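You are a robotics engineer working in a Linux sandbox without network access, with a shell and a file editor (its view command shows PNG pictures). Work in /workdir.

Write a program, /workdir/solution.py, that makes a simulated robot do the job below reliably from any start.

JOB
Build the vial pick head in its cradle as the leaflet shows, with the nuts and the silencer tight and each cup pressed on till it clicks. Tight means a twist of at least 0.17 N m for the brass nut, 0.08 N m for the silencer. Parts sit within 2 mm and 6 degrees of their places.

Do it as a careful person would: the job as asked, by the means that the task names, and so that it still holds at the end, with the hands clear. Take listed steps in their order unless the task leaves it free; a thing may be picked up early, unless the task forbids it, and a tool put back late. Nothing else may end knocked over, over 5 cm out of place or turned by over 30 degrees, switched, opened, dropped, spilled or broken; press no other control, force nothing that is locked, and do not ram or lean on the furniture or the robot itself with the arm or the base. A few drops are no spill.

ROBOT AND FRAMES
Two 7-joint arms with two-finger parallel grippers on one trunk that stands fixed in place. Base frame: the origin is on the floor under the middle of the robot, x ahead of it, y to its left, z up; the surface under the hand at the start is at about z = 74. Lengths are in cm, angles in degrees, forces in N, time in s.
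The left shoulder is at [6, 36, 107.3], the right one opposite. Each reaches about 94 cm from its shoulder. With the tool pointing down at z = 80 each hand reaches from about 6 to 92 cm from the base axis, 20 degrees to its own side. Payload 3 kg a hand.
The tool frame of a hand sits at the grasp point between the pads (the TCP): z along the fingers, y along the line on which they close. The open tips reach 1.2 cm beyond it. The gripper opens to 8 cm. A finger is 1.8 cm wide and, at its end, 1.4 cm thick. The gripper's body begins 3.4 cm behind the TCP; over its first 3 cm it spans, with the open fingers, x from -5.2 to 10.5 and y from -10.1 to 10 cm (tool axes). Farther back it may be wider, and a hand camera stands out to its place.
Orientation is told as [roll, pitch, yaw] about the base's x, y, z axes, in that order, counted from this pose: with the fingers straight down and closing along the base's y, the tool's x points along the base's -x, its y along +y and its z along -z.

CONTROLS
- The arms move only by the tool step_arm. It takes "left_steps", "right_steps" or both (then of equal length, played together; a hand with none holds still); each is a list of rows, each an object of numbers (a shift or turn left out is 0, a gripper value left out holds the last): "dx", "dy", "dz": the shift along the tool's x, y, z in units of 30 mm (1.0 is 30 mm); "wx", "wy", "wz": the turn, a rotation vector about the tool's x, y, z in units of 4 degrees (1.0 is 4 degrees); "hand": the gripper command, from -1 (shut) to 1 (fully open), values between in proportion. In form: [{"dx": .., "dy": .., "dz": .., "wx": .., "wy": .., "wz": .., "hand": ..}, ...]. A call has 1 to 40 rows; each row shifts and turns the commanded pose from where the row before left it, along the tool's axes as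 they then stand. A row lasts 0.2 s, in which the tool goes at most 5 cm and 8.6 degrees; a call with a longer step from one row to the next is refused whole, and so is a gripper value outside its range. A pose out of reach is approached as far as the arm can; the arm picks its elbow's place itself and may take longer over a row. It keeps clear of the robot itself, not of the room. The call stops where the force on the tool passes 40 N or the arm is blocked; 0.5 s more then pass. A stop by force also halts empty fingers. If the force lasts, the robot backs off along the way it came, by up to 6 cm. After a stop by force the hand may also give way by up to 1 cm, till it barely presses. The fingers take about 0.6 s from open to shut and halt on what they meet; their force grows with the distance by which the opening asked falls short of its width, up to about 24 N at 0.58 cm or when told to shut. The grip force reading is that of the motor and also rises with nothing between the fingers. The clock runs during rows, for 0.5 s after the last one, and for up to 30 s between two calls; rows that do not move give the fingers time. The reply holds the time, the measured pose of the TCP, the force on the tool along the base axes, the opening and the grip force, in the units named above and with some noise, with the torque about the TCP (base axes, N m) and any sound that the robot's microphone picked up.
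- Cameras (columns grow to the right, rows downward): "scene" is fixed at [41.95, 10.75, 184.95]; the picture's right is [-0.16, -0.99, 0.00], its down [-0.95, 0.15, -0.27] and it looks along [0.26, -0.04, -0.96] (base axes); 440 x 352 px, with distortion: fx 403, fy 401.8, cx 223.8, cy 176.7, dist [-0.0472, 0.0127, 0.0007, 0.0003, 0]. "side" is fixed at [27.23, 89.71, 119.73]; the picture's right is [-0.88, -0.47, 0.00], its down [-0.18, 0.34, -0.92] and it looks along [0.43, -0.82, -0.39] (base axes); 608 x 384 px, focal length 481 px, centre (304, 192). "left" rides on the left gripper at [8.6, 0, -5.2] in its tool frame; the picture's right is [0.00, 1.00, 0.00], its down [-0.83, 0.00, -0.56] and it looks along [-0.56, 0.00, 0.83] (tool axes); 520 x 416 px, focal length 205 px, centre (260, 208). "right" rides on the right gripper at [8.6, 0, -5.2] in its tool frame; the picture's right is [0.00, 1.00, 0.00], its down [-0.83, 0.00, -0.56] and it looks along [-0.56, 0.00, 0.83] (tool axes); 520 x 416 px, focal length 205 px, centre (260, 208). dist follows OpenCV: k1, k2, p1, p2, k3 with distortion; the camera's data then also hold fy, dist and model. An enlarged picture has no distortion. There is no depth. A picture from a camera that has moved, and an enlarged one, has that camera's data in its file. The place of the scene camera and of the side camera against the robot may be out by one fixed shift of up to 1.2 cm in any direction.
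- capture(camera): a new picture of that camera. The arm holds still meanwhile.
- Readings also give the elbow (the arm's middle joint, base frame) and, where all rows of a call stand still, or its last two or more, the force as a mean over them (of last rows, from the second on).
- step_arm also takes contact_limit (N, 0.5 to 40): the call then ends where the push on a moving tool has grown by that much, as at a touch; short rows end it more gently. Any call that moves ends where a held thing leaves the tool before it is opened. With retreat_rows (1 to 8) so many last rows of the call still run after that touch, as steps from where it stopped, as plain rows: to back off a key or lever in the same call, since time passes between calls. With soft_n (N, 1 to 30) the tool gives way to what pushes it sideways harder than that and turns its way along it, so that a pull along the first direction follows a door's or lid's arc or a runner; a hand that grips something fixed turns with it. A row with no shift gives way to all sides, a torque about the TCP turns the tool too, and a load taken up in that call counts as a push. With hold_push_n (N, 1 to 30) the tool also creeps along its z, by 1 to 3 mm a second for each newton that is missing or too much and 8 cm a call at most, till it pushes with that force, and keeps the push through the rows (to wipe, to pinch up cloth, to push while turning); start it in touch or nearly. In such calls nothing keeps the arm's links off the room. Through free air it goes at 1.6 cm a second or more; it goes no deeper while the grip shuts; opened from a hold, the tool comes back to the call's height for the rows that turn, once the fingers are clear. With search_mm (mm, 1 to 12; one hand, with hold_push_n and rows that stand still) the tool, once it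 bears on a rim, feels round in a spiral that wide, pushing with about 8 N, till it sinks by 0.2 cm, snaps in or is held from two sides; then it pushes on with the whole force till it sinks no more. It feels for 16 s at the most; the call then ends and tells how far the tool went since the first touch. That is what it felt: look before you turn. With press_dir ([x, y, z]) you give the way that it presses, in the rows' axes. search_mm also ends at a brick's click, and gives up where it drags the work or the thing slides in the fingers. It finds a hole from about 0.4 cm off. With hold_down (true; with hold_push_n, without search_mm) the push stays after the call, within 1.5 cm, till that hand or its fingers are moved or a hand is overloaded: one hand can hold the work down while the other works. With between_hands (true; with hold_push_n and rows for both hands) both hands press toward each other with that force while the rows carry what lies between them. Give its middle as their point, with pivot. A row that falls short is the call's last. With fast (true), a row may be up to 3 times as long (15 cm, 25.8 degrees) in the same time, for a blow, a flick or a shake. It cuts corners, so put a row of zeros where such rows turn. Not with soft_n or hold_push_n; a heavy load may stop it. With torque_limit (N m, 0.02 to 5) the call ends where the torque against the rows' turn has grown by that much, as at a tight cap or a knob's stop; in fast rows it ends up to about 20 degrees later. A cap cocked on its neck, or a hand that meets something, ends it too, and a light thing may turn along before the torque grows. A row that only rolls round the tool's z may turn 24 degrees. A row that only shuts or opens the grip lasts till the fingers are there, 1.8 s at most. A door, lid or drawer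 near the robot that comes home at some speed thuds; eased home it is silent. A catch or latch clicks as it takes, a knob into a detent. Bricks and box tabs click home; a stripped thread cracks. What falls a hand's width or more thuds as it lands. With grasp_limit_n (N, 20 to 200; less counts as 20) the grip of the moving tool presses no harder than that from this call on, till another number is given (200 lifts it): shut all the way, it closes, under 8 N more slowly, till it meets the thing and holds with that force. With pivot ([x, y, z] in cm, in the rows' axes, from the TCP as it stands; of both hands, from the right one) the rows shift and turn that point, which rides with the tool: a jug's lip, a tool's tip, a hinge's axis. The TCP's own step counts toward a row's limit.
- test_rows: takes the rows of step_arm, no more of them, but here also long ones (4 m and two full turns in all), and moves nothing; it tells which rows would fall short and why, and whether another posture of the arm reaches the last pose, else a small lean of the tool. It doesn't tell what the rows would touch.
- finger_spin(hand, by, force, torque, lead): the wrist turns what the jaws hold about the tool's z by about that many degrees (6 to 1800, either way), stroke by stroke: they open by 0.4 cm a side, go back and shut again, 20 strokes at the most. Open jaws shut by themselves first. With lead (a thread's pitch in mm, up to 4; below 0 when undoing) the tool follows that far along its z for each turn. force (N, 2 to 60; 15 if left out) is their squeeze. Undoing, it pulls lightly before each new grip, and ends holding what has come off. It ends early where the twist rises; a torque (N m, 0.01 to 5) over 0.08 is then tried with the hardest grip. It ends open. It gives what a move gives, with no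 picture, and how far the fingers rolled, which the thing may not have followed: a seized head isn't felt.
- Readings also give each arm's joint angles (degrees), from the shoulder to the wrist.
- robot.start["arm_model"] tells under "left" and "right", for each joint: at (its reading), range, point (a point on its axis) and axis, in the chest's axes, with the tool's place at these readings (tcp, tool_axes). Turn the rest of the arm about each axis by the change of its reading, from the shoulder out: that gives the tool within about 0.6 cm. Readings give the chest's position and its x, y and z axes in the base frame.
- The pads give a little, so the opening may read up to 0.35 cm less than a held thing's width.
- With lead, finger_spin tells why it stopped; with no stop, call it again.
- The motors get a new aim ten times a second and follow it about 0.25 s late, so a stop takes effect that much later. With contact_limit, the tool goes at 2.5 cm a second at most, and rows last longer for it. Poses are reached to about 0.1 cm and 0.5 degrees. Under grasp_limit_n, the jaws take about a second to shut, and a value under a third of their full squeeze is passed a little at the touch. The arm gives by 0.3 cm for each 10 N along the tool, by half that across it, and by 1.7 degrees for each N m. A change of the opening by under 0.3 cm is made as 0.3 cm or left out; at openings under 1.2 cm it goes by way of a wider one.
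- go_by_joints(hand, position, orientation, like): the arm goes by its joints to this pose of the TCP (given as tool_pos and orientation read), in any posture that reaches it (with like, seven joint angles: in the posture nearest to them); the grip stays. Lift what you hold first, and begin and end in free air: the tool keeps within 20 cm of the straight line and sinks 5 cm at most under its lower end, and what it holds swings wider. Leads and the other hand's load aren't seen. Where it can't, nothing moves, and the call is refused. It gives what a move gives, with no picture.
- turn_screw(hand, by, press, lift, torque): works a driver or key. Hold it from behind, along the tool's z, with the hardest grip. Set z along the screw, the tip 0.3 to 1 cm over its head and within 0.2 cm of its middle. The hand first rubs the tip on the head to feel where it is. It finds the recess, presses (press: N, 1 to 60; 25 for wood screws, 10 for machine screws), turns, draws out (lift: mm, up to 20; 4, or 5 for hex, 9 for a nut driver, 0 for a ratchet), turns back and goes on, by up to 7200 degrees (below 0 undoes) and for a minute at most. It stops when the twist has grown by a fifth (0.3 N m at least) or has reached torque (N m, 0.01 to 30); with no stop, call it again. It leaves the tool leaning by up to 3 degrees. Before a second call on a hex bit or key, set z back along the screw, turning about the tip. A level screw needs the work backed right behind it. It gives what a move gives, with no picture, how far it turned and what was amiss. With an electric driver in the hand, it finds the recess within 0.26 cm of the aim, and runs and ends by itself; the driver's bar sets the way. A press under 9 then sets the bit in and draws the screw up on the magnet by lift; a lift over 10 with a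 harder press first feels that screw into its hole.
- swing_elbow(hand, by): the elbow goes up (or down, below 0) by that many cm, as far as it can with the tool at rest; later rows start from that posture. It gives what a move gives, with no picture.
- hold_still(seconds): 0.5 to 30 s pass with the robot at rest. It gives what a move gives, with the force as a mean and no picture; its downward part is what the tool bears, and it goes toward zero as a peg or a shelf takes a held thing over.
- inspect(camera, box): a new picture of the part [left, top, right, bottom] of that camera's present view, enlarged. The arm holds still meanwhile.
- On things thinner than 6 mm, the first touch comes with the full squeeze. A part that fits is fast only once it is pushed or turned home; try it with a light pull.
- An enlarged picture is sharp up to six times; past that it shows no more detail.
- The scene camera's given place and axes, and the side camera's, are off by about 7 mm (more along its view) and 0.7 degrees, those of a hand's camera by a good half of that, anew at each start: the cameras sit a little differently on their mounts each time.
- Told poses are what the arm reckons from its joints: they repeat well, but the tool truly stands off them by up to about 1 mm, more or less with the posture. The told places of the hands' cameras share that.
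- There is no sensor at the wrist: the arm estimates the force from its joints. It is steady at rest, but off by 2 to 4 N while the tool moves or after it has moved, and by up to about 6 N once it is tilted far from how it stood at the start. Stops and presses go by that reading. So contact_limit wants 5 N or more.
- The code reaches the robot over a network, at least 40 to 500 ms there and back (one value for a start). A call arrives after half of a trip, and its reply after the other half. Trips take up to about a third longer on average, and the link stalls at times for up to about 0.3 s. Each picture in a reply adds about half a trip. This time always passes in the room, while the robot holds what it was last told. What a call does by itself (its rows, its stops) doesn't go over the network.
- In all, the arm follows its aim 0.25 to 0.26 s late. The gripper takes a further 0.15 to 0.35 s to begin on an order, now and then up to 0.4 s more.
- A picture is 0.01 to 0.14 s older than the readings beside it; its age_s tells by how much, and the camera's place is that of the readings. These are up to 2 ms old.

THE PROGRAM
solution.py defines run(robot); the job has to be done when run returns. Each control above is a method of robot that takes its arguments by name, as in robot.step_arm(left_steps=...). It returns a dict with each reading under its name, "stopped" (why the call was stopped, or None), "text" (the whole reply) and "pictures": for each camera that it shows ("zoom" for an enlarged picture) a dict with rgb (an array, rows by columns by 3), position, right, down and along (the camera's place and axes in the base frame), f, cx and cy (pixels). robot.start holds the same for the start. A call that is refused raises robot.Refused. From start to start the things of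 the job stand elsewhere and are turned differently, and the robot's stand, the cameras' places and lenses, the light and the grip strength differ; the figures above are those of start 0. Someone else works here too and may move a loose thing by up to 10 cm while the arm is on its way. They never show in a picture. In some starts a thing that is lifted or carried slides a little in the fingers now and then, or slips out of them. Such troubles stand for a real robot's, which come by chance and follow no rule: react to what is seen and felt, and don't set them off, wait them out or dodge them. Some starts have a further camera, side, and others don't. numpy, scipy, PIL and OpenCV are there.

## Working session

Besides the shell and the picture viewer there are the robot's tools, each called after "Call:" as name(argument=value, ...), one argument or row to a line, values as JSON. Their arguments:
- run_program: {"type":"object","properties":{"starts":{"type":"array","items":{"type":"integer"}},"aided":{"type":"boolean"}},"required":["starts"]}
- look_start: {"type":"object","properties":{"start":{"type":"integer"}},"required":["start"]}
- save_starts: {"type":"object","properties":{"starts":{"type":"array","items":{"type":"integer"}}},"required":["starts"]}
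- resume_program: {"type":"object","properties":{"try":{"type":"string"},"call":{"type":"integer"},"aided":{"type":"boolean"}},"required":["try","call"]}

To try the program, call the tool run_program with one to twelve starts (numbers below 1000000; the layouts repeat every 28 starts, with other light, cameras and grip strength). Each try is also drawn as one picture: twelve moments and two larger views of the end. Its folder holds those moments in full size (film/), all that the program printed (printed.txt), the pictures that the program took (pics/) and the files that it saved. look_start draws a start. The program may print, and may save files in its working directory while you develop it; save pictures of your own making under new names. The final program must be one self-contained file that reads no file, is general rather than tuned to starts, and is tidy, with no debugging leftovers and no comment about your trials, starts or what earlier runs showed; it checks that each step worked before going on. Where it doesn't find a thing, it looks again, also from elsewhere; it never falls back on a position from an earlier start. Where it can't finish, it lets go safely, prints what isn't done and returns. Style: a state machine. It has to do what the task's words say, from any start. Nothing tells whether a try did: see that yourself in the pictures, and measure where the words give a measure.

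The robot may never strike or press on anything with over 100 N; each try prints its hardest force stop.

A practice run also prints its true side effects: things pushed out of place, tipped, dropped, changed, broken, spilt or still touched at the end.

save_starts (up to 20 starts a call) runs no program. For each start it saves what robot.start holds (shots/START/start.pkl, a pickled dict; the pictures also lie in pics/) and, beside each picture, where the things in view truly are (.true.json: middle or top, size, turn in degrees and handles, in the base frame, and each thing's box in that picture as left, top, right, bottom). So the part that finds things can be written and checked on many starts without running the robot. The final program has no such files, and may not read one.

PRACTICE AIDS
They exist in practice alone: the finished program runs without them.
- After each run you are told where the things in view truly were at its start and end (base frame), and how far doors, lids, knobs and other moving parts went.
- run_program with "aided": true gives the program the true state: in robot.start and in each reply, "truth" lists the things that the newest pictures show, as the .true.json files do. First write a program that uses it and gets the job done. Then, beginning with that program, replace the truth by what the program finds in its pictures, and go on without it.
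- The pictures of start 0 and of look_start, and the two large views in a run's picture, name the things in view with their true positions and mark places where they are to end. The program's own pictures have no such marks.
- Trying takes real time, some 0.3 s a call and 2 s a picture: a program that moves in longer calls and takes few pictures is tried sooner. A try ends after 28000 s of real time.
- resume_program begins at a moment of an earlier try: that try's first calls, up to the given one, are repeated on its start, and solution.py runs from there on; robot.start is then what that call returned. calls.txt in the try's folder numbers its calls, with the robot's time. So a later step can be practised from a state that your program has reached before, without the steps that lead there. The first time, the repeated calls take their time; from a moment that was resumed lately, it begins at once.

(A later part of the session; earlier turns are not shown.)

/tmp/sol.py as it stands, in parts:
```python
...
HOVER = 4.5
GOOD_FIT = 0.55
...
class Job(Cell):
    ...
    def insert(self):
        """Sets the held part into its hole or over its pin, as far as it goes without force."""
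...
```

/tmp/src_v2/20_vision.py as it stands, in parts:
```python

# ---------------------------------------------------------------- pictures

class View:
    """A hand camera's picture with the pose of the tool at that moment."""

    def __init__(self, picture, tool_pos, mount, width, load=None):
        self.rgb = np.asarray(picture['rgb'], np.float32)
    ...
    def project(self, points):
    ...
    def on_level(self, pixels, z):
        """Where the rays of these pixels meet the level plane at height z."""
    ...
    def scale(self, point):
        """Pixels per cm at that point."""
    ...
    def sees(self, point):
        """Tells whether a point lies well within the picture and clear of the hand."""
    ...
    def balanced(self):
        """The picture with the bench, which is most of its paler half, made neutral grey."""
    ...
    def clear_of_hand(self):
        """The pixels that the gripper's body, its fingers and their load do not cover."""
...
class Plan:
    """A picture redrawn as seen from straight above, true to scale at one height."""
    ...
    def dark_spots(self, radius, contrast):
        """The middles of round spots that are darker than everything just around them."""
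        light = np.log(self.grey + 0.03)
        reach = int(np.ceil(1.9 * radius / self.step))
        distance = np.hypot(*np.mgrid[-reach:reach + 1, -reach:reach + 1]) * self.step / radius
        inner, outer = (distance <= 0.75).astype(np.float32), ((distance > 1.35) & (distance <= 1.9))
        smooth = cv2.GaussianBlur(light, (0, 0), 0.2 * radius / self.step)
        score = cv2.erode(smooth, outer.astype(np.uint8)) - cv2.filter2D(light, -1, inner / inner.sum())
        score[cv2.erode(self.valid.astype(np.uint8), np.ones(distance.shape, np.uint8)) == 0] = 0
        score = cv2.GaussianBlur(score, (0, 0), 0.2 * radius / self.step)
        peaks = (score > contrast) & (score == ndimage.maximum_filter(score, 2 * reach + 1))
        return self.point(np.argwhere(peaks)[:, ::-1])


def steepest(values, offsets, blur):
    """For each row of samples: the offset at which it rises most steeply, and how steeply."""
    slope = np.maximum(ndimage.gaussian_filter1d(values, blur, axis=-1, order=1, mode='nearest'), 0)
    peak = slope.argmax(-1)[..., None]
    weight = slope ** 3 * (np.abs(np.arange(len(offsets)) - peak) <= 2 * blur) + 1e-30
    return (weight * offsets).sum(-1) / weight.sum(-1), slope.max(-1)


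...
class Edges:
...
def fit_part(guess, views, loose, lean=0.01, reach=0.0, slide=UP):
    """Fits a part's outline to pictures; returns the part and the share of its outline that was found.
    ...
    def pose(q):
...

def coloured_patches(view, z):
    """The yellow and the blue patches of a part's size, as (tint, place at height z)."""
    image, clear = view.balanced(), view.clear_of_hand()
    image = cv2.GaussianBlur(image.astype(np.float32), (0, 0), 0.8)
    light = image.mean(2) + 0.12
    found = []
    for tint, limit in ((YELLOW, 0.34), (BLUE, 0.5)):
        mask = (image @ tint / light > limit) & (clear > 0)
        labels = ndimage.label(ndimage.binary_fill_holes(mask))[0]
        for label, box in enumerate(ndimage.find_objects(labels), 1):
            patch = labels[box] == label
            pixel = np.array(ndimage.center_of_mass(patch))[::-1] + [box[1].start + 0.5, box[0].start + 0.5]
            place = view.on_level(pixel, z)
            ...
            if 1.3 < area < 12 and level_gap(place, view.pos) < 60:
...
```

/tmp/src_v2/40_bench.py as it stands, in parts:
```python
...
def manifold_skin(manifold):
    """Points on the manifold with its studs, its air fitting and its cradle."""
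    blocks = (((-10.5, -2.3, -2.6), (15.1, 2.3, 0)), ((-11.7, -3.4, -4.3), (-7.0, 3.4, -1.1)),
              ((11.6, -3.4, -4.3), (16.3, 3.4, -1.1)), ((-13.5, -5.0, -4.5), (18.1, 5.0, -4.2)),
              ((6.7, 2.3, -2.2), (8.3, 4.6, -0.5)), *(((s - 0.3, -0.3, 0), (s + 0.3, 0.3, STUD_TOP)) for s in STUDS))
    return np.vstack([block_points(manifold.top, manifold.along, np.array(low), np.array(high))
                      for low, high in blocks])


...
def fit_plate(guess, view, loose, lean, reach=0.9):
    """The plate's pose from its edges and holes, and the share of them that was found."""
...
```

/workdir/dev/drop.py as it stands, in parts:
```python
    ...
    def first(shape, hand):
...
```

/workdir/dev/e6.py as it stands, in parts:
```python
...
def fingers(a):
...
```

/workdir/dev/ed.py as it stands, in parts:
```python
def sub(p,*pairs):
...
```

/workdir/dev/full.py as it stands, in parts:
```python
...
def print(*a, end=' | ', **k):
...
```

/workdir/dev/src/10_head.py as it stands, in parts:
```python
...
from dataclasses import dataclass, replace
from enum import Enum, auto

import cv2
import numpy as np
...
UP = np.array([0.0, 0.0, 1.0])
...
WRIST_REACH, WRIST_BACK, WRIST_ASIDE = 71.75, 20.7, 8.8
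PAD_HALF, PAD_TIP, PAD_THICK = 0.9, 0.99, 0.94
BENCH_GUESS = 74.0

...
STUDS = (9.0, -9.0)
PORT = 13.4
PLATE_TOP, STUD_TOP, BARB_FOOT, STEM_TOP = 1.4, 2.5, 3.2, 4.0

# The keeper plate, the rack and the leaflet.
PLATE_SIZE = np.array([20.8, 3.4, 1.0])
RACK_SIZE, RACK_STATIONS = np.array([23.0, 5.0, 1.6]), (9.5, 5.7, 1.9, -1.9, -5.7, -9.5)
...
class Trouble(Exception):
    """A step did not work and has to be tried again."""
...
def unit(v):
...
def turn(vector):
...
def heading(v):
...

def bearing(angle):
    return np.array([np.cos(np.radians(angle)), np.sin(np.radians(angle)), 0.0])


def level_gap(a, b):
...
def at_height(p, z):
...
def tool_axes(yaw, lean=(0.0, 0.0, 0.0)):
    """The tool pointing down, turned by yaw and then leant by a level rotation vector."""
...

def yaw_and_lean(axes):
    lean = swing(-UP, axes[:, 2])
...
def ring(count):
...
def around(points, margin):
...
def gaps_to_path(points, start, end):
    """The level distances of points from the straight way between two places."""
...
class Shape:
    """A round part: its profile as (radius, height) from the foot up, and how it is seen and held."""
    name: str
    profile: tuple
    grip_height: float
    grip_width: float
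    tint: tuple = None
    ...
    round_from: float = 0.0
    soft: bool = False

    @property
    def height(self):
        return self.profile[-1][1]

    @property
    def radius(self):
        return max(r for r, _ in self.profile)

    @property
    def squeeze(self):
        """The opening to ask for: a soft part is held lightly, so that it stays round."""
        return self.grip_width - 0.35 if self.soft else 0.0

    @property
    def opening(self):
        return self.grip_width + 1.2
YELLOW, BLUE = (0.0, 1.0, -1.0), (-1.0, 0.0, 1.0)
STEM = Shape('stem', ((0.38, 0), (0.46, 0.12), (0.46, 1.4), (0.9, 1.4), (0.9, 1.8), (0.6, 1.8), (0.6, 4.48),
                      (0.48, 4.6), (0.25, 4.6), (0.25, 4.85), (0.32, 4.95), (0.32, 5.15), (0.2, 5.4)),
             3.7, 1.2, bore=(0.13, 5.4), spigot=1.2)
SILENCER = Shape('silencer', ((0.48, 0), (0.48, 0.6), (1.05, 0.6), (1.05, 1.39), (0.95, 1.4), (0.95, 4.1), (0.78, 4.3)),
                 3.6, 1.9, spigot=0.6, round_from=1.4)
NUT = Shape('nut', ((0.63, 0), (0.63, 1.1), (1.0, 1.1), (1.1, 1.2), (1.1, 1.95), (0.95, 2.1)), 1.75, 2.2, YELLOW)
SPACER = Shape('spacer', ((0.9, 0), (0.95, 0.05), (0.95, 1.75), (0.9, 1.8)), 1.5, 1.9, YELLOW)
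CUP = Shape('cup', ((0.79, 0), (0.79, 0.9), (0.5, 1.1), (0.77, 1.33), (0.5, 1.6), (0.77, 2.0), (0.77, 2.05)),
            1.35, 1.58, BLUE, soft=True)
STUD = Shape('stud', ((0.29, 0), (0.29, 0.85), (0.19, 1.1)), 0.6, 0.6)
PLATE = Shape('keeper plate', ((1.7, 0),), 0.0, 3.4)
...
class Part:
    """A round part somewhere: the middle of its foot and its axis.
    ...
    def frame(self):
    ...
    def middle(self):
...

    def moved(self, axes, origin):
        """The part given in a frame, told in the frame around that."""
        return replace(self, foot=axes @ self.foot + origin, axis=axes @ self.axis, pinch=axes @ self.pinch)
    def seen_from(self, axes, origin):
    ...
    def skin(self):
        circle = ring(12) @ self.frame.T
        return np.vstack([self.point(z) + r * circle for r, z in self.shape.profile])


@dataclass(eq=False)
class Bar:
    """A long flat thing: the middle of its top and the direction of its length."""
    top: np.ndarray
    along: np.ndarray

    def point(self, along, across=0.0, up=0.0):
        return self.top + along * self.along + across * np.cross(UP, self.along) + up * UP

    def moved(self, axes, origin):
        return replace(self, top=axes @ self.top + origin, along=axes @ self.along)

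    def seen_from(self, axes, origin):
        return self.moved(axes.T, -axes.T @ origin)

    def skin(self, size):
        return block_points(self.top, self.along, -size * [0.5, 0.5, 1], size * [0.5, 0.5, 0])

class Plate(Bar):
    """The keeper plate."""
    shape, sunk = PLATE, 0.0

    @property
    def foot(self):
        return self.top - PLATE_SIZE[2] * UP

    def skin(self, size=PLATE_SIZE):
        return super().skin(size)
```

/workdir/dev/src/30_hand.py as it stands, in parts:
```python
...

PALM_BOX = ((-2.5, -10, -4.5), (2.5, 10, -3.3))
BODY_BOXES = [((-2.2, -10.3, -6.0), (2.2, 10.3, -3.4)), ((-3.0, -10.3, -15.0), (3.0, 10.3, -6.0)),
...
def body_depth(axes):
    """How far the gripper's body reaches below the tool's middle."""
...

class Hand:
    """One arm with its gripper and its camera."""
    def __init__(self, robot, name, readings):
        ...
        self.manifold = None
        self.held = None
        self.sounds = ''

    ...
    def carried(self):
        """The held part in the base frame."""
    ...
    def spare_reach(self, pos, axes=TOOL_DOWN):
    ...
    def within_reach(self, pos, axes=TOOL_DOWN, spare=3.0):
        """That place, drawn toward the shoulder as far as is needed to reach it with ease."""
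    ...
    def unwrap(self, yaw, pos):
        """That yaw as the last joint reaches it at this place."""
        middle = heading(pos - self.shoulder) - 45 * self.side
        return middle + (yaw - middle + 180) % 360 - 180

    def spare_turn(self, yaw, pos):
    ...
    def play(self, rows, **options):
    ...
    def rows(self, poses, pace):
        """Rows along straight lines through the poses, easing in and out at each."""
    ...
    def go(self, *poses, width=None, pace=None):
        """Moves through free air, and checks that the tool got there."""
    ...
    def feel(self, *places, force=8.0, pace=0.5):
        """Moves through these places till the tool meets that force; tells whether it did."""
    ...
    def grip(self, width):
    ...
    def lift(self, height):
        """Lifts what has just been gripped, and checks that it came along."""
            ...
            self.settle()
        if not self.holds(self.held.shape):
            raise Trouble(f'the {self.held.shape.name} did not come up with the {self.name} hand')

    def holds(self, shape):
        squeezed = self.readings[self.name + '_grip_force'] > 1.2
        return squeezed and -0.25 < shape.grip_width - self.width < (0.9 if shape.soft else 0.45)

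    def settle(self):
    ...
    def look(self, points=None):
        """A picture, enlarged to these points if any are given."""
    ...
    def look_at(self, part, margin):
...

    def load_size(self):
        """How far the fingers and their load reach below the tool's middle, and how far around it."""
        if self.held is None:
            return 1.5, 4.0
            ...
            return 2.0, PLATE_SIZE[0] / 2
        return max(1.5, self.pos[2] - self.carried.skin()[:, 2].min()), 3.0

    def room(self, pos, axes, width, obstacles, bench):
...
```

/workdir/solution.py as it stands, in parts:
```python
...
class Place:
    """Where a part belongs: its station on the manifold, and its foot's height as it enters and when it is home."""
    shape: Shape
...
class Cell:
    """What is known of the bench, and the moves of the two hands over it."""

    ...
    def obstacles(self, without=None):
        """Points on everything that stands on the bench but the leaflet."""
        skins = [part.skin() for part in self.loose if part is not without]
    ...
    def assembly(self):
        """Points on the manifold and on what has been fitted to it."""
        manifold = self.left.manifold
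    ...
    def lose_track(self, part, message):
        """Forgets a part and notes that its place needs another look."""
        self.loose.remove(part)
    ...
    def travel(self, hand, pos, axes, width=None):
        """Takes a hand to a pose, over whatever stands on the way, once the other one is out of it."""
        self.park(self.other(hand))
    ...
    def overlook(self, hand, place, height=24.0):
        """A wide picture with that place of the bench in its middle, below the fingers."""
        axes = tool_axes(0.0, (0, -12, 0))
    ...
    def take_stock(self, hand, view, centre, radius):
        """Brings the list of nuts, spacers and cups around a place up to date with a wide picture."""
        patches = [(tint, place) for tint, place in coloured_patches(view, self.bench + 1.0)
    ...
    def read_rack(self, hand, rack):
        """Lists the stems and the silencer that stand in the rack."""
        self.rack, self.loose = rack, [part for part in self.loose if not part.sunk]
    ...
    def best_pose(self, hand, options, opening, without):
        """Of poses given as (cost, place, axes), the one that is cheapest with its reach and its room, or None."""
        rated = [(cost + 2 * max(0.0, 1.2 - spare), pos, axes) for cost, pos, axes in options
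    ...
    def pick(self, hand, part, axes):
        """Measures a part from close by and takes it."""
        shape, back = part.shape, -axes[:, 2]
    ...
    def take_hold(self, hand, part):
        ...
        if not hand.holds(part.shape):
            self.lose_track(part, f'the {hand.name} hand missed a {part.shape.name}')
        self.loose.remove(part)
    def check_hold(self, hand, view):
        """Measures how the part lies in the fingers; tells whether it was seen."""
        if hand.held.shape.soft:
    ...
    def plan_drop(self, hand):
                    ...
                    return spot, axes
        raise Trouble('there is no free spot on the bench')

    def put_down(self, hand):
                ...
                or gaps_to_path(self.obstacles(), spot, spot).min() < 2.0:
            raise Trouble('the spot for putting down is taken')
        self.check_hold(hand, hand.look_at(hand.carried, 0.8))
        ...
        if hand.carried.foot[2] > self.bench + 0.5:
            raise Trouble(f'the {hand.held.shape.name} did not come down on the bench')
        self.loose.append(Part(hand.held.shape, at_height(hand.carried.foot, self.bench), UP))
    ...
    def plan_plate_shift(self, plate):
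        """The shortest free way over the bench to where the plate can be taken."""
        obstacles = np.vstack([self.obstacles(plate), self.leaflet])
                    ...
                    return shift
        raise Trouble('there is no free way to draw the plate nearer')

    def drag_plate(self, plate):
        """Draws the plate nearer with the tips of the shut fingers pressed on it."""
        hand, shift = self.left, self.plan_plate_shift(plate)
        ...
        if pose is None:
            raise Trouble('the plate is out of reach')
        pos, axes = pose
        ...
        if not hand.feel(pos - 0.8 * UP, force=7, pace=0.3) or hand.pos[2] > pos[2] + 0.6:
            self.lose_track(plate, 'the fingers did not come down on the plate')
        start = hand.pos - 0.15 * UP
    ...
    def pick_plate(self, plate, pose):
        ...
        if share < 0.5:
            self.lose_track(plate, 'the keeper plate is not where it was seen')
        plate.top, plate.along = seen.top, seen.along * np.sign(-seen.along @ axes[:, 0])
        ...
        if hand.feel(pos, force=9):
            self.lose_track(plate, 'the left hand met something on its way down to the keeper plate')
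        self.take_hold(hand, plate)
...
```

View /workdir/dev/m.png

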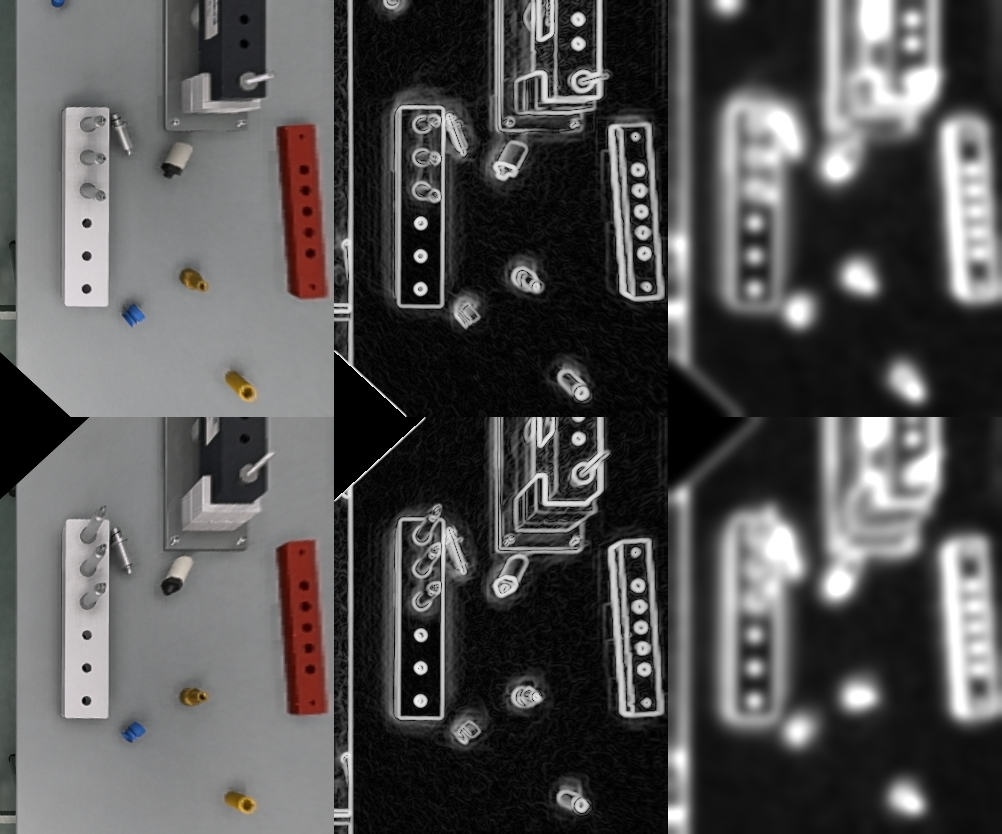

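```bash
cd /workdir/dev && cp -r src /tmp/src_v3 && python3 - <<'E'
from ed import sub
sub('10_head.py',
("PAD_HALF, PAD_TIP, PAD_THICK = 0.9, 0.99, 0.94\n","STEEPEST_PITCH = 52\n"),
("PLATE_TOP, STUD_TOP, BARB_FOOT, STEM_TOP = 1.4, 2.5, 3.2, 4.0\n","PLATE_TOP, STUD_TOP, BARB_FOOT, STEM_TOP = 1.4, 2.5, 3.2, 4.0\nCRADLE_MIDDLE, CRADLE_TOP, CRADLE_SIZE = 2.3, -4.2, np.array([31.6, 10.0, 0.3])\n"),
("""def bearing(angle):""","""def wrapped(angle):
    return (angle + 180) % 360 - 180


def bearing(angle):"""),
("""def yaw_and_lean(axes):""","""def pitched_axes(yaw, pitch, roll=0.0):
    \"\"\"The tool pointing down, turned by yaw and then pitched so that its camera rises.\"\"\"
    return tool_axes(yaw) @ turn([0, pitch, 0]) @ turn([roll, 0, 0])


def yaw_and_lean(axes):"""),
('''    """A round part: its profile as (radius, height) from the foot up, and how it is seen and held."""
''','''    """A round part: its profile as (radius, height) from the foot up, and how it is seen and held.

    `fallen` lists the tilts at which it rests when not upright; from the tilt `steady` it rights itself.
    """
'''),
("""    soft: bool = False
""","""    soft: bool = False
    fallen: tuple = ()
    steady: float = 0.0
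"""),
("""    @property
    def radius(self):
        return max(r for r, _ in self.profile)

    @property
    def squeeze(self):
        \"\"\"The opening to ask for: a soft part is held lightly, so that it stays round.\"\"\"
        return self.grip_width - 0.35 if self.soft else 0.0

    @property
    def opening(self):
        return self.grip_width + 1.2

""",""),
("3.7, 1.2, bore=(0.13, 5.4), spigot=1.2)","3.7, 1.2, bore=(0.13, 5.4), spigot=1.2, fallen=(96.4,), steady=3.5)"),
("3.6, 1.9, spigot=0.6, round_from=1.4)","3.6, 1.9, spigot=0.6, round_from=1.4, fallen=(90, 180), steady=4.0)"),
("(0.95, 2.1)), 1.75, 2.2, YELLOW)","(0.95, 2.1)),\n            1.75, 2.2, YELLOW, fallen=(69, 90, 180), steady=13.0)"),
("(0.9, 1.8)), 1.5, 1.9, YELLOW)","(0.9, 1.8)),\n               1.5, 1.9, YELLOW, fallen=(90,), steady=25.0)"),
("1.35, 1.58, BLUE, soft=True)","1.35, 1.58, BLUE, soft=True, fallen=(90, 180), steady=20.0)"),
("""    def moved(self, axes, origin):
        \"\"\"The part given in a frame""","""    @property
    def upright(self):
        return self.tilt < 20

    @property
    def ground(self):
        \"\"\"The place on which it rests.\"\"\"
        return at_height(self.middle, self.skin()[:, 2].min())

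    def span(self, direction):
        \"\"\"Its width between fingers that close along that direction.\"\"\"
        return self.shape.height if abs(self.axis @ direction) > 0.7 else self.shape.grip_width

    def moved(self, axes, origin):
        \"\"\"The part given in a frame"""),
("""        circle = ring(12) @ self.frame.T
        return np.vstack([self.point(z) + r * circle for r, z in self.shape.profile])

""","""        circle = ring(12) @ self.frame.T
        return np.vstack([self.point(z) + r * circle for r, z in self.shape.profile])


def resting(shape, ground, axis=UP):
    \"\"\"A part with this axis that rests on that place.\"\"\"
    part = Part(shape, np.zeros(3), axis)
    return replace(part, foot=ground - part.ground)


def fallen_poses(shape, ground):
    \"\"\"The poses in which a part may have come to rest on a place. A spacer's two ends are alike.\"\"\"
    headings = range(90, 271 if shape is SPACER else 450, 12 if shape.height > 3 else 30)
    return [resting(shape, ground, turn(tilt * bearing(angle + 90)) @ UP)
            for tilt in shape.fallen for angle in (headings if tilt < 180 else (0,))]

"""),
("""    def skin(self, size):
        return block_points""","""    def covers(self, place, size):
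        offset = place - self.top
        return abs(offset @ self.along) < size[0] / 2 and abs(offset @ np.cross(UP, self.along)) < size[1] / 2

    def skin(self, size):
        return block_points"""),
("""    shape, sunk = PLATE, 0.0

    @property
    def foot(self):
        return self.top - PLATE_SIZE[2] * UP
""","""    shape, sunk = PLATE, 0.0

    @property
    def foot(self):
        return self.top - PLATE_SIZE[2] * UP

    ground = foot

    def span(self, _):
        return PLATE_SIZE[1]
"""))
s=open('src/20_vision.py').read()
s=s[:s.index('def coloured_patches')]+'''def fit_resting(guess, view, reach):
    """Fits a part that rests on something; one that lies may also be turned a little."""
    if abs(guess.axis[2]) > 0.9:
        return fit_part(guess, [view], (1, 1, 0.03), reach=reach)
    return fit_part(guess, [view], (1, 1, 0.05), np.array([10.0, 1.5]), reach)


def recognise(view, shapes, ground, reach):
    """The part of one of these shapes that rests next to a place, and how well it fits."""
    fits = [fit_resting(resting(shape, ground), view, reach) for shape in shapes]
    if max(share for _, share in fits) < SURE_FIT:
        others = [fit_resting(pose, view, reach) for shape in shapes for pose in fallen_poses(shape, ground)]
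        fits += [(part, share - 0.05) for part, share in others]
    return max(fits, key=lambda fit: fit[1])


def coloured_patches(view, z):
    """The yellow and the blue patches that would have a part's size at height z, as (tint, pixel)."""
    image, clear = view.balanced(), view.clear_of_hand()
    image = cv2.GaussianBlur(image.astype(np.float32), (0, 0), 0.8)
    light = image.mean(2) + 0.12
    found = []
    for tint, limit in ((YELLOW, 0.34), (BLUE, 0.5)):
        mask = (image @ tint / light > limit) & (clear > 0)
        labels = ndimage.label(ndimage.binary_fill_holes(mask))[0]
        for label, box in enumerate(ndimage.find_objects(labels), 1):
            patch = labels[box] == label
            pixel = np.array(ndimage.center_of_mass(patch))[::-1] + [box[1].start + 0.5, box[0].start + 0.5]
            place = view.on_level(pixel, z)
            area = patch.sum() / view.scale(place) ** 2 * (unit(place - view.pos) @ view.axes[:, 2])
            if 1.3 < area < 12 and level_gap(place, view.pos) < 60:
                found.append((tint, pixel))
    return found
'''
open('src/20_vision.py','w').write(s)
sub('20_vision.py',
("# ---------------------------------------------------------------- pictures\n\n","# ---------------------------------------------------------------- pictures\n\nWEAK_FIT, GOOD_FIT, SURE_FIT = 0.35, 0.55, 0.9\n\n\n"),
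("""        return self.point(np.argwhere(peaks)[:, ::-1])
""","""        return self.point(np.argwhere(peaks)[:, ::-1])

    def busy_spots(self):
        \"\"\"The places where edges crowd as they do on a part, the busiest first.\"\"\"
        light = cv2.GaussianBlur(np.log(self.grey + 0.03).astype(np.float32), (0, 0), 1.0)
        slope = np.hypot(*np.gradient(light)) / self.step * ndimage.binary_erosion(self.valid, iterations=4)
        score = cv2.GaussianBlur(slope / (slope + 0.5), (0, 0), 0.7 / self.step)
        peaks = (score > 0.28) & (score == ndimage.maximum_filter(score, int(2.5 / self.step)))
        return self.point(np.argwhere(peaks)[np.argsort(-score[peaks]), ::-1])
"""))
sub('30_hand.py',
("""class Hand:""","""def tip_depth(axes):
    \"\"\"How far the fingertips reach below the tool's middle.\"\"\"
    return np.abs(axes[2]) @ (0.9, 2.5, 1.2)


def release_pitch(held):
    \"\"\"The tool's pitch for setting down a part that is held so, and the tilt at which the part will rest.\"\"\"
    if abs(held.axis[1]) > 0.7:
        return 0.0, 90
    lean = np.degrees(np.arctan2(held.axis[0], -held.axis[2]))
    for tilt, slack, height in ((0, held.shape.steady, -held.foot @ held.axis), (90, 25, 1.6), (-90, 25, 1.6)):
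        camera_down = 35 + np.degrees(np.arcsin((height - 2.0) / 11.5))
        pitch = np.clip(wrapped(lean - tilt), -camera_down, STEEPEST_PITCH)
        if abs(wrapped(lean - tilt) - pitch) <= slack:
            return pitch, abs(tilt)
    return wrapped(lean - 180), 180


class Hand:"""),
("""        self.held = None
        self.sounds""","""        self.held, self.span, self.taken_at = None, 0.0, None
        self.sounds"""),
("        return middle + (yaw - middle + 180) % 360 - 180\n","        return middle + wrapped(yaw - middle)\n"),
("""        if not self.holds(self.held.shape):
            raise Trouble(f'the {self.held.shape.name} did not""","""        if not self.holds(self.held.shape):
            raise Trouble(f'the {self.held.shape.name} did not"""),
("""        return squeezed and -0.25 < shape.grip_width - self.width < (0.9 if shape.soft else 0.45)
""","""        return squeezed and -0.25 < self.span - self.width < (0.9 if shape.soft else 0.45)

    def let_go(self):
        self.held = None
        self.grip(self.span + LEEWAY)
        self.go((self.within_reach(self.pos - 3.5 * self.axes[:, 2], self.axes, 0.0), self.axes), pace=1.5)
"""),
("""    def load_size(self):
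        \"\"\"How far the fingers and their load reach below the tool's middle, and how far around it.\"\"\"
""","""    def load_size(self, axes):
        \"\"\"How far the fingers and their load reach below and around the tool's middle as it turns to these axes.\"\"\"
"""),
("        return max(1.5, self.pos[2] - self.carried.skin()[:, 2].min()), 3.0\n","        return max(1.5, -(self.held.skin() @ np.column_stack([self.axes[2], axes[2]])).min()), 4.0\n"),
("""PALM_BOX = ""","""HOVER, LEEWAY = 4.5, 1.2  # how far from a part the hand stops to look, and how much wider than it the jaws open
PALM_BOX = """))
sub('40_bench.py',
("""((-13.5, -5.0, -4.5), (18.1, 5.0, -4.2)),
              ((6.7, 2.3, -2.2), (8.3, 4.6, -0.5)), *(((s - 0.3, -0.3, 0), (s + 0.3, 0.3, STUD_TOP)) for s in STUDS))""",
"""((6.7, 2.3, -2.2), (8.3, 4.6, -0.5)),
              *(((s - 0.3, -0.3, 0), (s + 0.3, 0.3, STUD_TOP)) for s in STUDS))"""),
("its air fitting and its cradle.","its air fitting and the blocks of its cradle."))
E
cat > src/50_cell.py <<'E'


# ---------------------------------------------------------------- handling

@dataclass(frozen=True)
class Place:
    """Where a part belongs: its station on the manifold, and its foot's height as it enters and when it is home."""
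    shape: Shape
    station: float
    mouth: float
    home: float

    def part(self, manifold):
        foot = manifold.point(self.station, up=self.home)
        if self.shape is PLATE:
            return Plate(foot + PLATE_SIZE[2] * UP, manifold.along)
        return Part(self.shape, foot, UP, max(0.0, -self.home))


@dataclass
class Grasp:
    """A pose of a hand at a part, and how awkward it is."""
    cost: float
    hand: Hand
    part: object
    pos: np.ndarray
    axes: np.ndarray

    @property
    def span(self):
        return self.part.span(self.axes[:, 1])


def grasp_point(part, axes):
    """Where the tool holds a part, high enough to keep the fingertips off what the part rests on."""
    if part.upright:
        point = part.point(part.shape.grip_height)
    elif part.tilt > 160:
        point = part.middle - 0.75 * at_height(axes[:, 2], 0)
    elif abs(part.axis @ axes[:, 1]) > 0.7:
        point = part.middle
    else:
        point = part.point(max(part.shape.grip_height, 1.6))
    return at_height(point, max(point[2], part.ground[2] + tip_depth(axes) + 0.12))


class Cell:
    """What is known of the bench, and the moves of the two hands over it."""

    def __init__(self, robot):
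        readings = dict(robot.start)
        self.left, self.right = Hand(robot, 'left', readings), Hand(robot, 'right', readings)
        self.bench = BENCH_GUESS
        self.leaflet = np.empty((0, 3))
        self.rack = None
        self.loose, self.filled, self.doubtful = [], [], []
        self.aim, self.failed_aims = None, []

    def other(self, hand):
        return self.right if hand is self.left else self.left

    def fitter_of(self, shape):
        return self.right if shape is SILENCER else self.left

    def supports(self):
        """The rack and the cradle's base, on which a part may land as on the bench, each as (top, size)."""
        manifold = self.left.manifold
        base = Bar(manifold.point(CRADLE_MIDDLE, up=CRADLE_TOP), manifold.along)
        return [(bar, size) for bar, size in ((self.rack, RACK_SIZE), (base, CRADLE_SIZE)) if bar]

    def assembly(self):
        """Points on the manifold and on what has been fitted to it."""
        manifold = self.left.manifold
        return np.vstack([manifold_skin(manifold), *(place.part(manifold).skin() for place in self.filled)])

    def obstacles(self, without=None):
        """Points on everything that stands on the bench but the leaflet."""
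        return np.vstack([self.assembly(), *(bar.skin(size) for bar, size in self.supports()),
                          *(part.skin() for part in self.loose if part is not without)])

    def lose_track(self, part, message):
        """Forgets a part and notes that its place needs another look."""
        self.loose.remove(part)
        self.doubtful.append(part.foot)
        raise Trouble(message)

    # ---- getting about

    def park(self, hand):
        home = hand.shoulder + (34, 4 * hand.side, -6)
        if np.linalg.norm(hand.pos - home) > 2:
            over = max(hand.pos[2], self.bench + 14)
            hand.travel(home, tool_axes(-25 * hand.side), over)

    def travel(self, hand, pos, axes, width=None):
        """Takes a hand to a pose, over whatever stands on the way, once the other one is out of it."""
        self.park(self.other(hand))
        self.aim, over = (hand.name, pos, axes), self.bench + 16
        if self.left.manifold is not None:
            points = self.obstacles()
            gaps = gaps_to_path(points, hand.pos, pos)
            hang, span = hand.load_size(axes)
            body = max(body_depth(hand.axes), body_depth(axes))
            over = 1.5 + max(points[gaps < span + 2, 2].max(initial=self.bench + 1) + hang,
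                             points[gaps < 16, 2].max(initial=self.bench) + body)
        hand.travel(pos, axes, over, width)

    def mishaps(self, hand, pos, axes):
        """How often a step has lately failed with the hand in about this pose."""
        return sum(name == hand.name and level_gap(pos, there) < 4.5 and np.trace(axes.T @ then) > 2.85
                   for name, there, then in self.failed_aims)

    def overlook(self, hand, place, height=24.0):
        """A wide picture with that place of the bench in its middle, below the fingers."""
        axes = tool_axes(0.0, (0, -12, 0))
        pos = hand.within_reach(at_height(place, self.bench + height) - (0.55 * height - 2, 0, 0), axes)
        self.travel(hand, pos, axes, 8.0)
        return hand.look()

    # ---- finding loose parts

    def ground_at(self, view, pixel):
        """The place on which a part rests whose middle is seen at this pixel."""
        for bar, size in self.supports():
            if bar.covers(place := view.on_level(pixel, bar.top[2] + 1.0), size):
                return place - UP
        return view.on_level(pixel, self.bench + 1.0) - UP

    def take_stock(self, hand, view, centre, radius):
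        """Brings the list of nuts, spacers and cups around a place up to date with a wide picture."""
        screens = np.vstack([self.leaflet, self.assembly()])
        patches = [(tint, self.ground_at(view, pixel)) for tint, pixel in coloured_patches(view, self.bench + 1.0)]
        patches = [(tint, ground) for tint, ground in patches
                   if level_gap(ground, centre) < radius and not view.screened(ground + UP, screens)]
        for part in [part for part in self.loose if part.shape.tint]:
            others = [(tint, ground) for tint, ground in patches
                      if tint != part.shape.tint or level_gap(ground, part.middle) > 0.8]
            if len(others) == len(patches) and level_gap(part.foot, centre) < radius - 1 and view.sees(part.middle):
                self.loose.remove(part)
            patches = others
        for tint, ground in patches:
            shapes = [shape for shape in (NUT, SPACER, CUP) if shape.tint == tint]
            self.note(*recognise(hand.look(around([ground + UP], 2.2)), shapes, ground, 0.9), GOOD_FIT)

    def seek(self, hand, view, shape, centre):
        """Looks for a stem or the silencer outside the rack's holes, wherever the picture shows something unknown."""
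        screens = np.vstack([self.leaflet, self.assembly(), *(part.skin() for part in self.loose)])
        spots = Plan(view, self.bench + 1.0, centre - 22, centre + 22, 0.12).busy_spots()
        grounds = [self.ground_at(view, view.project(spot)) for spot in spots if not view.screened(spot, screens)]
        for ground in grounds[:8]:
            if self.note(*recognise(hand.look(around([ground + UP], 4.2)), [shape], ground, 2.2), 0.62):
                break

    def note(self, part, share, least):
        """Lists a part if it fits well enough and is not known yet; tells whether it did."""
        print('note', part.shape.name, part.middle, round(part.tilt), round(heading(part.axis)), round(share, 2))
        new = share > least and all(level_gap(part.ground, known.ground) > 1.0 for known in self.loose)
        if new:
            self.loose.append(part)
        return new

    def read_rack(self, hand, rack):
        """Lists the stems and the silencer that stand in the rack."""
        self.rack, self.loose = rack, [part for part in self.loose if not part.sunk]
        for half in (RACK_STATIONS[:3], RACK_STATIONS[3:]):
            view = hand.look(around([rack.point(s, up=up) for s in half for up in (0, 4)], 1.8))
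            for station in half:
                fits = [fit_resting(Part(shape, rack.point(station, up=-shape.spigot), UP, shape.spigot), view, 0.5)
                        for shape in (STEM, SILENCER)]
                self.loose += [part for part, share in fits if share > GOOD_FIT][:1]

    # ---- picking up

    def best_grasp(self, hand, part, options, opening=None):
        """Of poses given as (cost, place, axes), the one that is cheapest with its reach and its room, or None."""
        rated = [Grasp(cost + 2 * max(0.0, 1.2 - spare) + 1.5 * self.mishaps(hand, pos, axes), hand, part, pos, axes)
                 for cost, pos, axes in options
                 if (spare := hand.spare_reach(pos, axes)) > 0.15 and hand.spare_turn(yaw_and_lean(axes)[0], pos) > 6]
        floor, obstacles = part.ground[2], np.vstack([self.obstacles(part), self.leaflet])
        obstacles, best = obstacles[obstacles[:, 2] > floor + 0.15], None
        for grasp in sorted(rated, key=lambda grasp: grasp.cost):
            if best and grasp.cost >= best.cost:
                break
            room = hand.room(grasp.pos, grasp.axes, grasp.span + LEEWAY if opening is None else opening, obstacles, floor)
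            grasp.cost += 8 * max(0.0, 1.0 - room)
            if room > 0.25 and (best is None or grasp.cost < best.cost):
                best = grasp
        return best

    def plan_grasp(self, hand, part, may_lean=True):
        """The grasp of a part with the most room and the least lean, or None."""
        if not part.upright:
            return self.plan_righting(hand, part) if may_lean else None
        if part.sunk:
            liked = hand.unwrap(heading(self.rack.along) + 40, part.foot)
        else:
            liked = heading(hand.manifold.along) + 30 if hand is self.left else heading(part.foot - hand.shoulder)
        options = []
        for yaw in range(0, 360, 10):
            for pitch in range(-30, STEEPEST_PITCH, 5) if may_lean else (0,):
                for roll in (0, -7, 7, -14, 14) if pitch > 30 else (0,):
                    axes = pitched_axes(yaw, pitch, roll)
                    cost = abs(hand.unwrap(yaw, part.foot) - liked) / 150 + abs(pitch) / 25 + abs(roll) / 4
                    options.append((cost, grasp_point(part, axes), axes))
        return self.best_grasp(hand, part, options)

    def plan_righting(self, hand, part):
        """The grasp of a fallen part from which the hand can turn it the most toward upright, or None."""
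        options = []
        for yaw in range(0, 360, 15) if part.tilt > 160 else heading(part.axis) + np.arange(0, 360, 90):
            for pitch in range(STEEPEST_PITCH, -31, -4):
                axes = pitched_axes(yaw, pitch)
                pos = grasp_point(part, axes)
                cost = release_pitch(part.seen_from(axes, pos))[1] / 10 + abs(pitch) / 50
                options.append((cost + abs(part.axis @ axes[:, 1]), pos, axes))
        return self.best_grasp(hand, part, options)

    def pick(self, grasp):
        """Measures a part from close by and takes it."""
        hand, part, name, back = grasp.hand, grasp.part, grasp.part.shape.name, -grasp.axes[:, 2]
        self.travel(hand, grasp.pos + HOVER * back, grasp.axes, grasp.span + LEEWAY)
        hand.settle()
        seen, share = fit_resting(part, hand.look_at(part, 1.0), 0.8)
        print('pick', name, round(seen.tilt), round(share, 2))
        if share < GOOD_FIT:
            self.lose_track(part, f'a {name} is not where it was seen')
        part.foot, part.axis = seen.foot, seen.axis
        point = grasp_point(part, hand.axes)
        if hand.feel(point + (HOVER - 1) * back, point, force=9):
            self.lose_track(part, f'the {hand.name} hand met something on its way down to a {name}')
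        self.take_hold(grasp)
        held = replace(part, sunk=0.0).seen_from(hand.axes, hand.pos)
        axis = unit(held.axis * ((0, 1, 0) if abs(held.axis[1]) > 0.7 else (1, 0, 1)))
        hand.held = Part(part.shape, held.middle * (1, 0, 1) - axis * part.shape.height / 2, axis)
        hand.lift(part.sunk + 0.8)

    def take_hold(self, grasp):
        """Shuts the fingers on a part; a soft one is held lightly, so that it stays round."""
        hand, part = grasp.hand, grasp.part
        hand.span, hand.taken_at = grasp.span, (hand.pos, hand.axes)
        hand.grip(hand.span - 0.35 if part.shape.soft else 0.0)
        if not hand.holds(part.shape):
            self.lose_track(part, f'the {hand.name} hand missed a {part.shape.name}')
        self.loose.remove(part)

    def check_hold(self, hand, view):
        """Measures how the part lies in the fingers; tells whether it was seen."""
        if hand.held.shape.soft:
            hand.held.pinch = (0.0, max(0.0, 1 - (hand.width + 0.04) / hand.span), 0.0)
        seen, share = fit_part(hand.carried, [view], hand.axes * (0.04, 0.03, 0.1))
        if share < SURE_FIT:
            slid = fit_part(hand.carried, [view], hand.axes * (0.1, 0.03, 0.4), 4.0, 0.8, hand.axes[:, 0])
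            seen, share = slid if slid[1] > share + 0.1 else (seen, share)
        print('hold', hand.axes.T @ (seen.foot - hand.carried.foot), round(seen.tilt, 1), round(share, 2))
        if share > GOOD_FIT:
            hand.held = seen.seen_from(hand.axes, hand.pos)
        return share > GOOD_FIT

    # ---- putting down

    def release_pose(self, hand, spot, yaw):
        """The pose of the tool in which the held part comes to rest on a spot, upright if the hand can turn so far."""
        axes = pitched_axes(yaw, release_pitch(hand.held)[0])
        offset = hand.held.moved(axes, np.zeros(3)).ground
        return spot - at_height(offset, min(offset[2], -tip_depth(axes))), axes

    def is_free(self, hand, spot, pos, axes, obstacles):
        return (gaps_to_path(obstacles, spot, spot).min() > (2.0 if hand.held.shape.height < 3 else 3.0)
                and hand.room(pos, axes, hand.span + LEEWAY, obstacles, -np.inf) > 0.7)

    def plan_drop(self, hand):
        """A free spot of the bench, and the tool's yaw there, from where the held part can be taken further."""
        obstacles, manifold, tilt = self.obstacles(), hand.manifold, release_pitch(hand.held)[1]
        front = np.sign(np.cross(UP, manifold.along) @ (hand.shoulder - manifold.top))
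        spots = [at_height(manifold.point(station, front * across), self.bench)
                 for station in np.arange(-20, 40, 1.5) for across in np.arange(9, 20, 1.5)]
        options = [(level_gap(spot, manifold.point(4, front * 13)) + 4 * max(0.0, 3.8 - gap), spot) for spot in spots
                   if (gap := gaps_to_path(obstacles, spot, spot).min()) > (4.5 if tilt else 3.1)]
        for _, spot in sorted(options, key=lambda option: option[0]):
            for yaw in yaw_and_lean(hand.axes)[0] + np.array(sorted(range(-160, 181, 20), key=abs)):
                pos, axes = self.release_pose(hand, spot, yaw)
                if (hand.spare_reach(pos, axes) > 2.5 and hand.spare_turn(yaw, pos) > 6
                        and not self.mishaps(hand, pos, axes) and self.is_free(hand, spot, pos, axes, obstacles)
                        and self.can_go_on(hand.held.moved(axes, pos), spot, tilt)):
                    return spot, yaw
        raise Trouble('there is no free spot on the bench')

    def can_go_on(self, part, spot, tilt):
        """Tells whether a part that is left on a spot at this tilt can then be fitted, or turned further up."""
        if tilt == 0:
            return self.fitter_of(part.shape).spare_reach(spot + UP) > 2.5
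        if tilt == 90 and part.axis[0] > -0.5:
            return False
        part = resting(part.shape, spot, turn(tilt * bearing(heading(part.axis) + 90)) @ UP)
        grasps = (self.plan_righting(hand, part) for hand in (self.left, self.right))
        return any(grasp and grasp.cost < tilt / 10 - 1 for grasp in grasps)

    def put_down(self, hand):
        """Sets the held part on the bench, as near to upright as the hand can turn it."""
        if hand.held.shape is PLATE:
            return self.put_back(hand)
        spot, yaw = self.plan_drop(hand)
        self.travel(hand, *self.release_pose(hand, spot + 2.6 * UP, yaw))
        self.take_stock(hand, hand.look(), spot, 6.5)
        if not self.is_free(hand, spot, *self.release_pose(hand, spot, yaw), self.obstacles()):
            raise Trouble('the spot for putting down is taken')
        self.check_hold(hand, hand.look_at(hand.carried, 0.8))
        self.set_down(hand, *self.release_pose(hand, spot, yaw))
        if release_pitch(hand.held)[1] == 0:
            self.loose.append(resting(hand.held.shape, at_height(hand.carried.foot, self.bench)))
        else:
            self.doubtful.append(spot)
        hand.let_go()

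    def put_back(self, hand):
        """Sets the held part down where it was taken."""
        pos, axes = hand.taken_at
        self.travel(hand, hand.within_reach(pos + 2.6 * UP, axes, 0.0), axes)
        self.set_down(hand, pos, axes)
        self.doubtful.append(pos)
        hand.let_go()

    def set_down(self, hand, pos, axes):
        hand.go((pos + 0.7 * UP, axes))
        hand.feel(pos - 0.4 * UP, force=6, pace=0.3)
        if hand.pos[2] > pos[2] + 0.5:
            raise Trouble(f'the {hand.held.shape.name} did not come down on the bench')

    # ---- the keeper plate

    def plan_plate_grasp(self, plate, shift=0.0):
        """The upright grasp of the plate by its middle, or None."""
        hand, pos = self.left, plate.top + shift + 0.35 * UP
        options = [(1.0 - way * plate.along @ hand.manifold.along, pos, tool_axes(heading(way * plate.along)))
                   for way in (1, -1)]
        return self.best_grasp(hand, plate, options) if hand.spare_reach(pos) > 0.8 else None

    def plan_plate_shift(self, plate):
        """The shortest free way over the bench to where the plate can be taken."""
        obstacles = np.vstack([self.obstacles(plate), self.leaflet])
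        obstacles = obstacles[obstacles[:, 2] < self.bench + 2]

        def gap(shift):
            ends = (plate.point(station) + shift for station in (-9, 9))
            return gaps_to_path(obstacles, *ends).min() - 2.2

        least, inward = min(1.0, gap(0) - 0.05), heading(self.left.shoulder - plate.top)
        for length in np.arange(2.0, 25.0):
            for angle in sorted(range(-80, 81, 10), key=abs):
                shift = length * bearing(inward + angle)
                if (self.left.spare_reach(plate.top + shift) > 2.0 and gap(shift) > 1.2
                        and all(gap(share * shift) > least for share in np.linspace(0.1, 0.9, 9))
                        and self.plan_plate_grasp(plate, shift)):
                    return shift
        raise Trouble('there is no free way to draw the plate nearer')

    def drag_plate(self, plate):
        """Draws the plate nearer with the tips of the shut fingers pressed on it."""
        hand, shift = self.left, self.plan_plate_shift(plate)
        obstacles, options = np.vstack([self.obstacles(plate), self.leaflet]), []
        for station, yaw, pitch in product((0, -2.5, 2.5, -5, 5, -7, 7), range(0, 360, 15), range(-45, 46, 5)):
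            axes = pitched_axes(yaw, pitch)
            pos = plate.point(station) - axes @ (-0.8 * np.clip(pitch / 10, -1, 1), 0, 1.1)
            cost = abs(station) / 4 + abs(pitch) / 30 + abs(hand.unwrap(yaw, pos)) / 250
            if hand.spare_reach(pos - 0.4 * UP, axes) > 0.5 and all(
                    hand.room(pos + share * shift, axes, 0.0, obstacles, self.bench) > 0.9 for share in (0.5, 1)):
                options.append((cost + 0.5 * abs(axes[:, 0] @ plate.along), pos, axes))
        touch = self.best_grasp(hand, plate, options, 0.0)
        if touch is None:
            raise Trouble('the plate is out of reach')
        self.travel(hand, touch.pos + 2.0 * UP, touch.axes, 0.0)
        if not hand.feel(touch.pos - 0.8 * UP, force=7, pace=0.3) or hand.pos[2] > touch.pos[2] + 0.6:
            self.lose_track(plate, 'the fingers did not come down on the plate')
        start = hand.pos - 0.15 * UP
        hand.play(hand.rows([(start, hand.axes), (start + shift, hand.axes)], 0.8))
        hand.go((hand.pos + 3 * UP, hand.axes))

    def pick_plate(self, grasp):
        hand, plate = grasp.hand, grasp.part
        self.travel(hand, hand.within_reach(grasp.pos + HOVER * UP, grasp.axes, 0.3), grasp.axes, grasp.span + LEEWAY)
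        hand.settle()
        seen, share = fit_plate(plate, hand.look(plate.skin(PLATE_SIZE * (0.7, 1.4, 1))), (1, 1, 0.05), (3.0, 0.05))
        if share < 0.5:
            self.lose_track(plate, 'the keeper plate is not where it was seen')
        plate.top, plate.along = seen.top, seen.along * np.sign(-seen.along @ grasp.axes[:, 0])
        pos, axes = at_height(plate.top, grasp.pos[2]), tool_axes(heading(plate.along))
        hand.go((pos + 2.5 * UP, axes))
        if hand.feel(pos, force=9):
            self.lose_track(plate, 'the left hand met something on its way down to the keeper plate')
        self.take_hold(grasp)
        along = hand.axes.T @ -at_height(hand.axes[:, 0], 0)
        hand.held = Plate(plate.seen_from(hand.axes, hand.pos).top * (1, 0, 1), along)
        hand.lift(1.0)
E
python3 - <<'E'
import sys;sys.path.insert(0,'/workdir/dev')
from ed import sub
sub('10_head.py',("from enum import Enum, auto\n","from enum import Enum, auto\nfrom itertools import product\n"))
sub('20_vision.py',("""    @property
    def grey(self):
        return self.rgb.mean(2)
""","""    def screened(self, place, points):
        \"\"\"Tells whether the line of sight to a place passes by one of these points.\"\"\"
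        sight = unit(place - self.pos)
        nearer = points[(points - place) @ sight < 0.5]
        return np.linalg.norm(np.cross(nearer - place, sight), axis=1).min(initial=9) < 0.7

    @property
    def grey(self):
        return self.rgb.mean(2)
"""))
E
```

```text
(no output)
```

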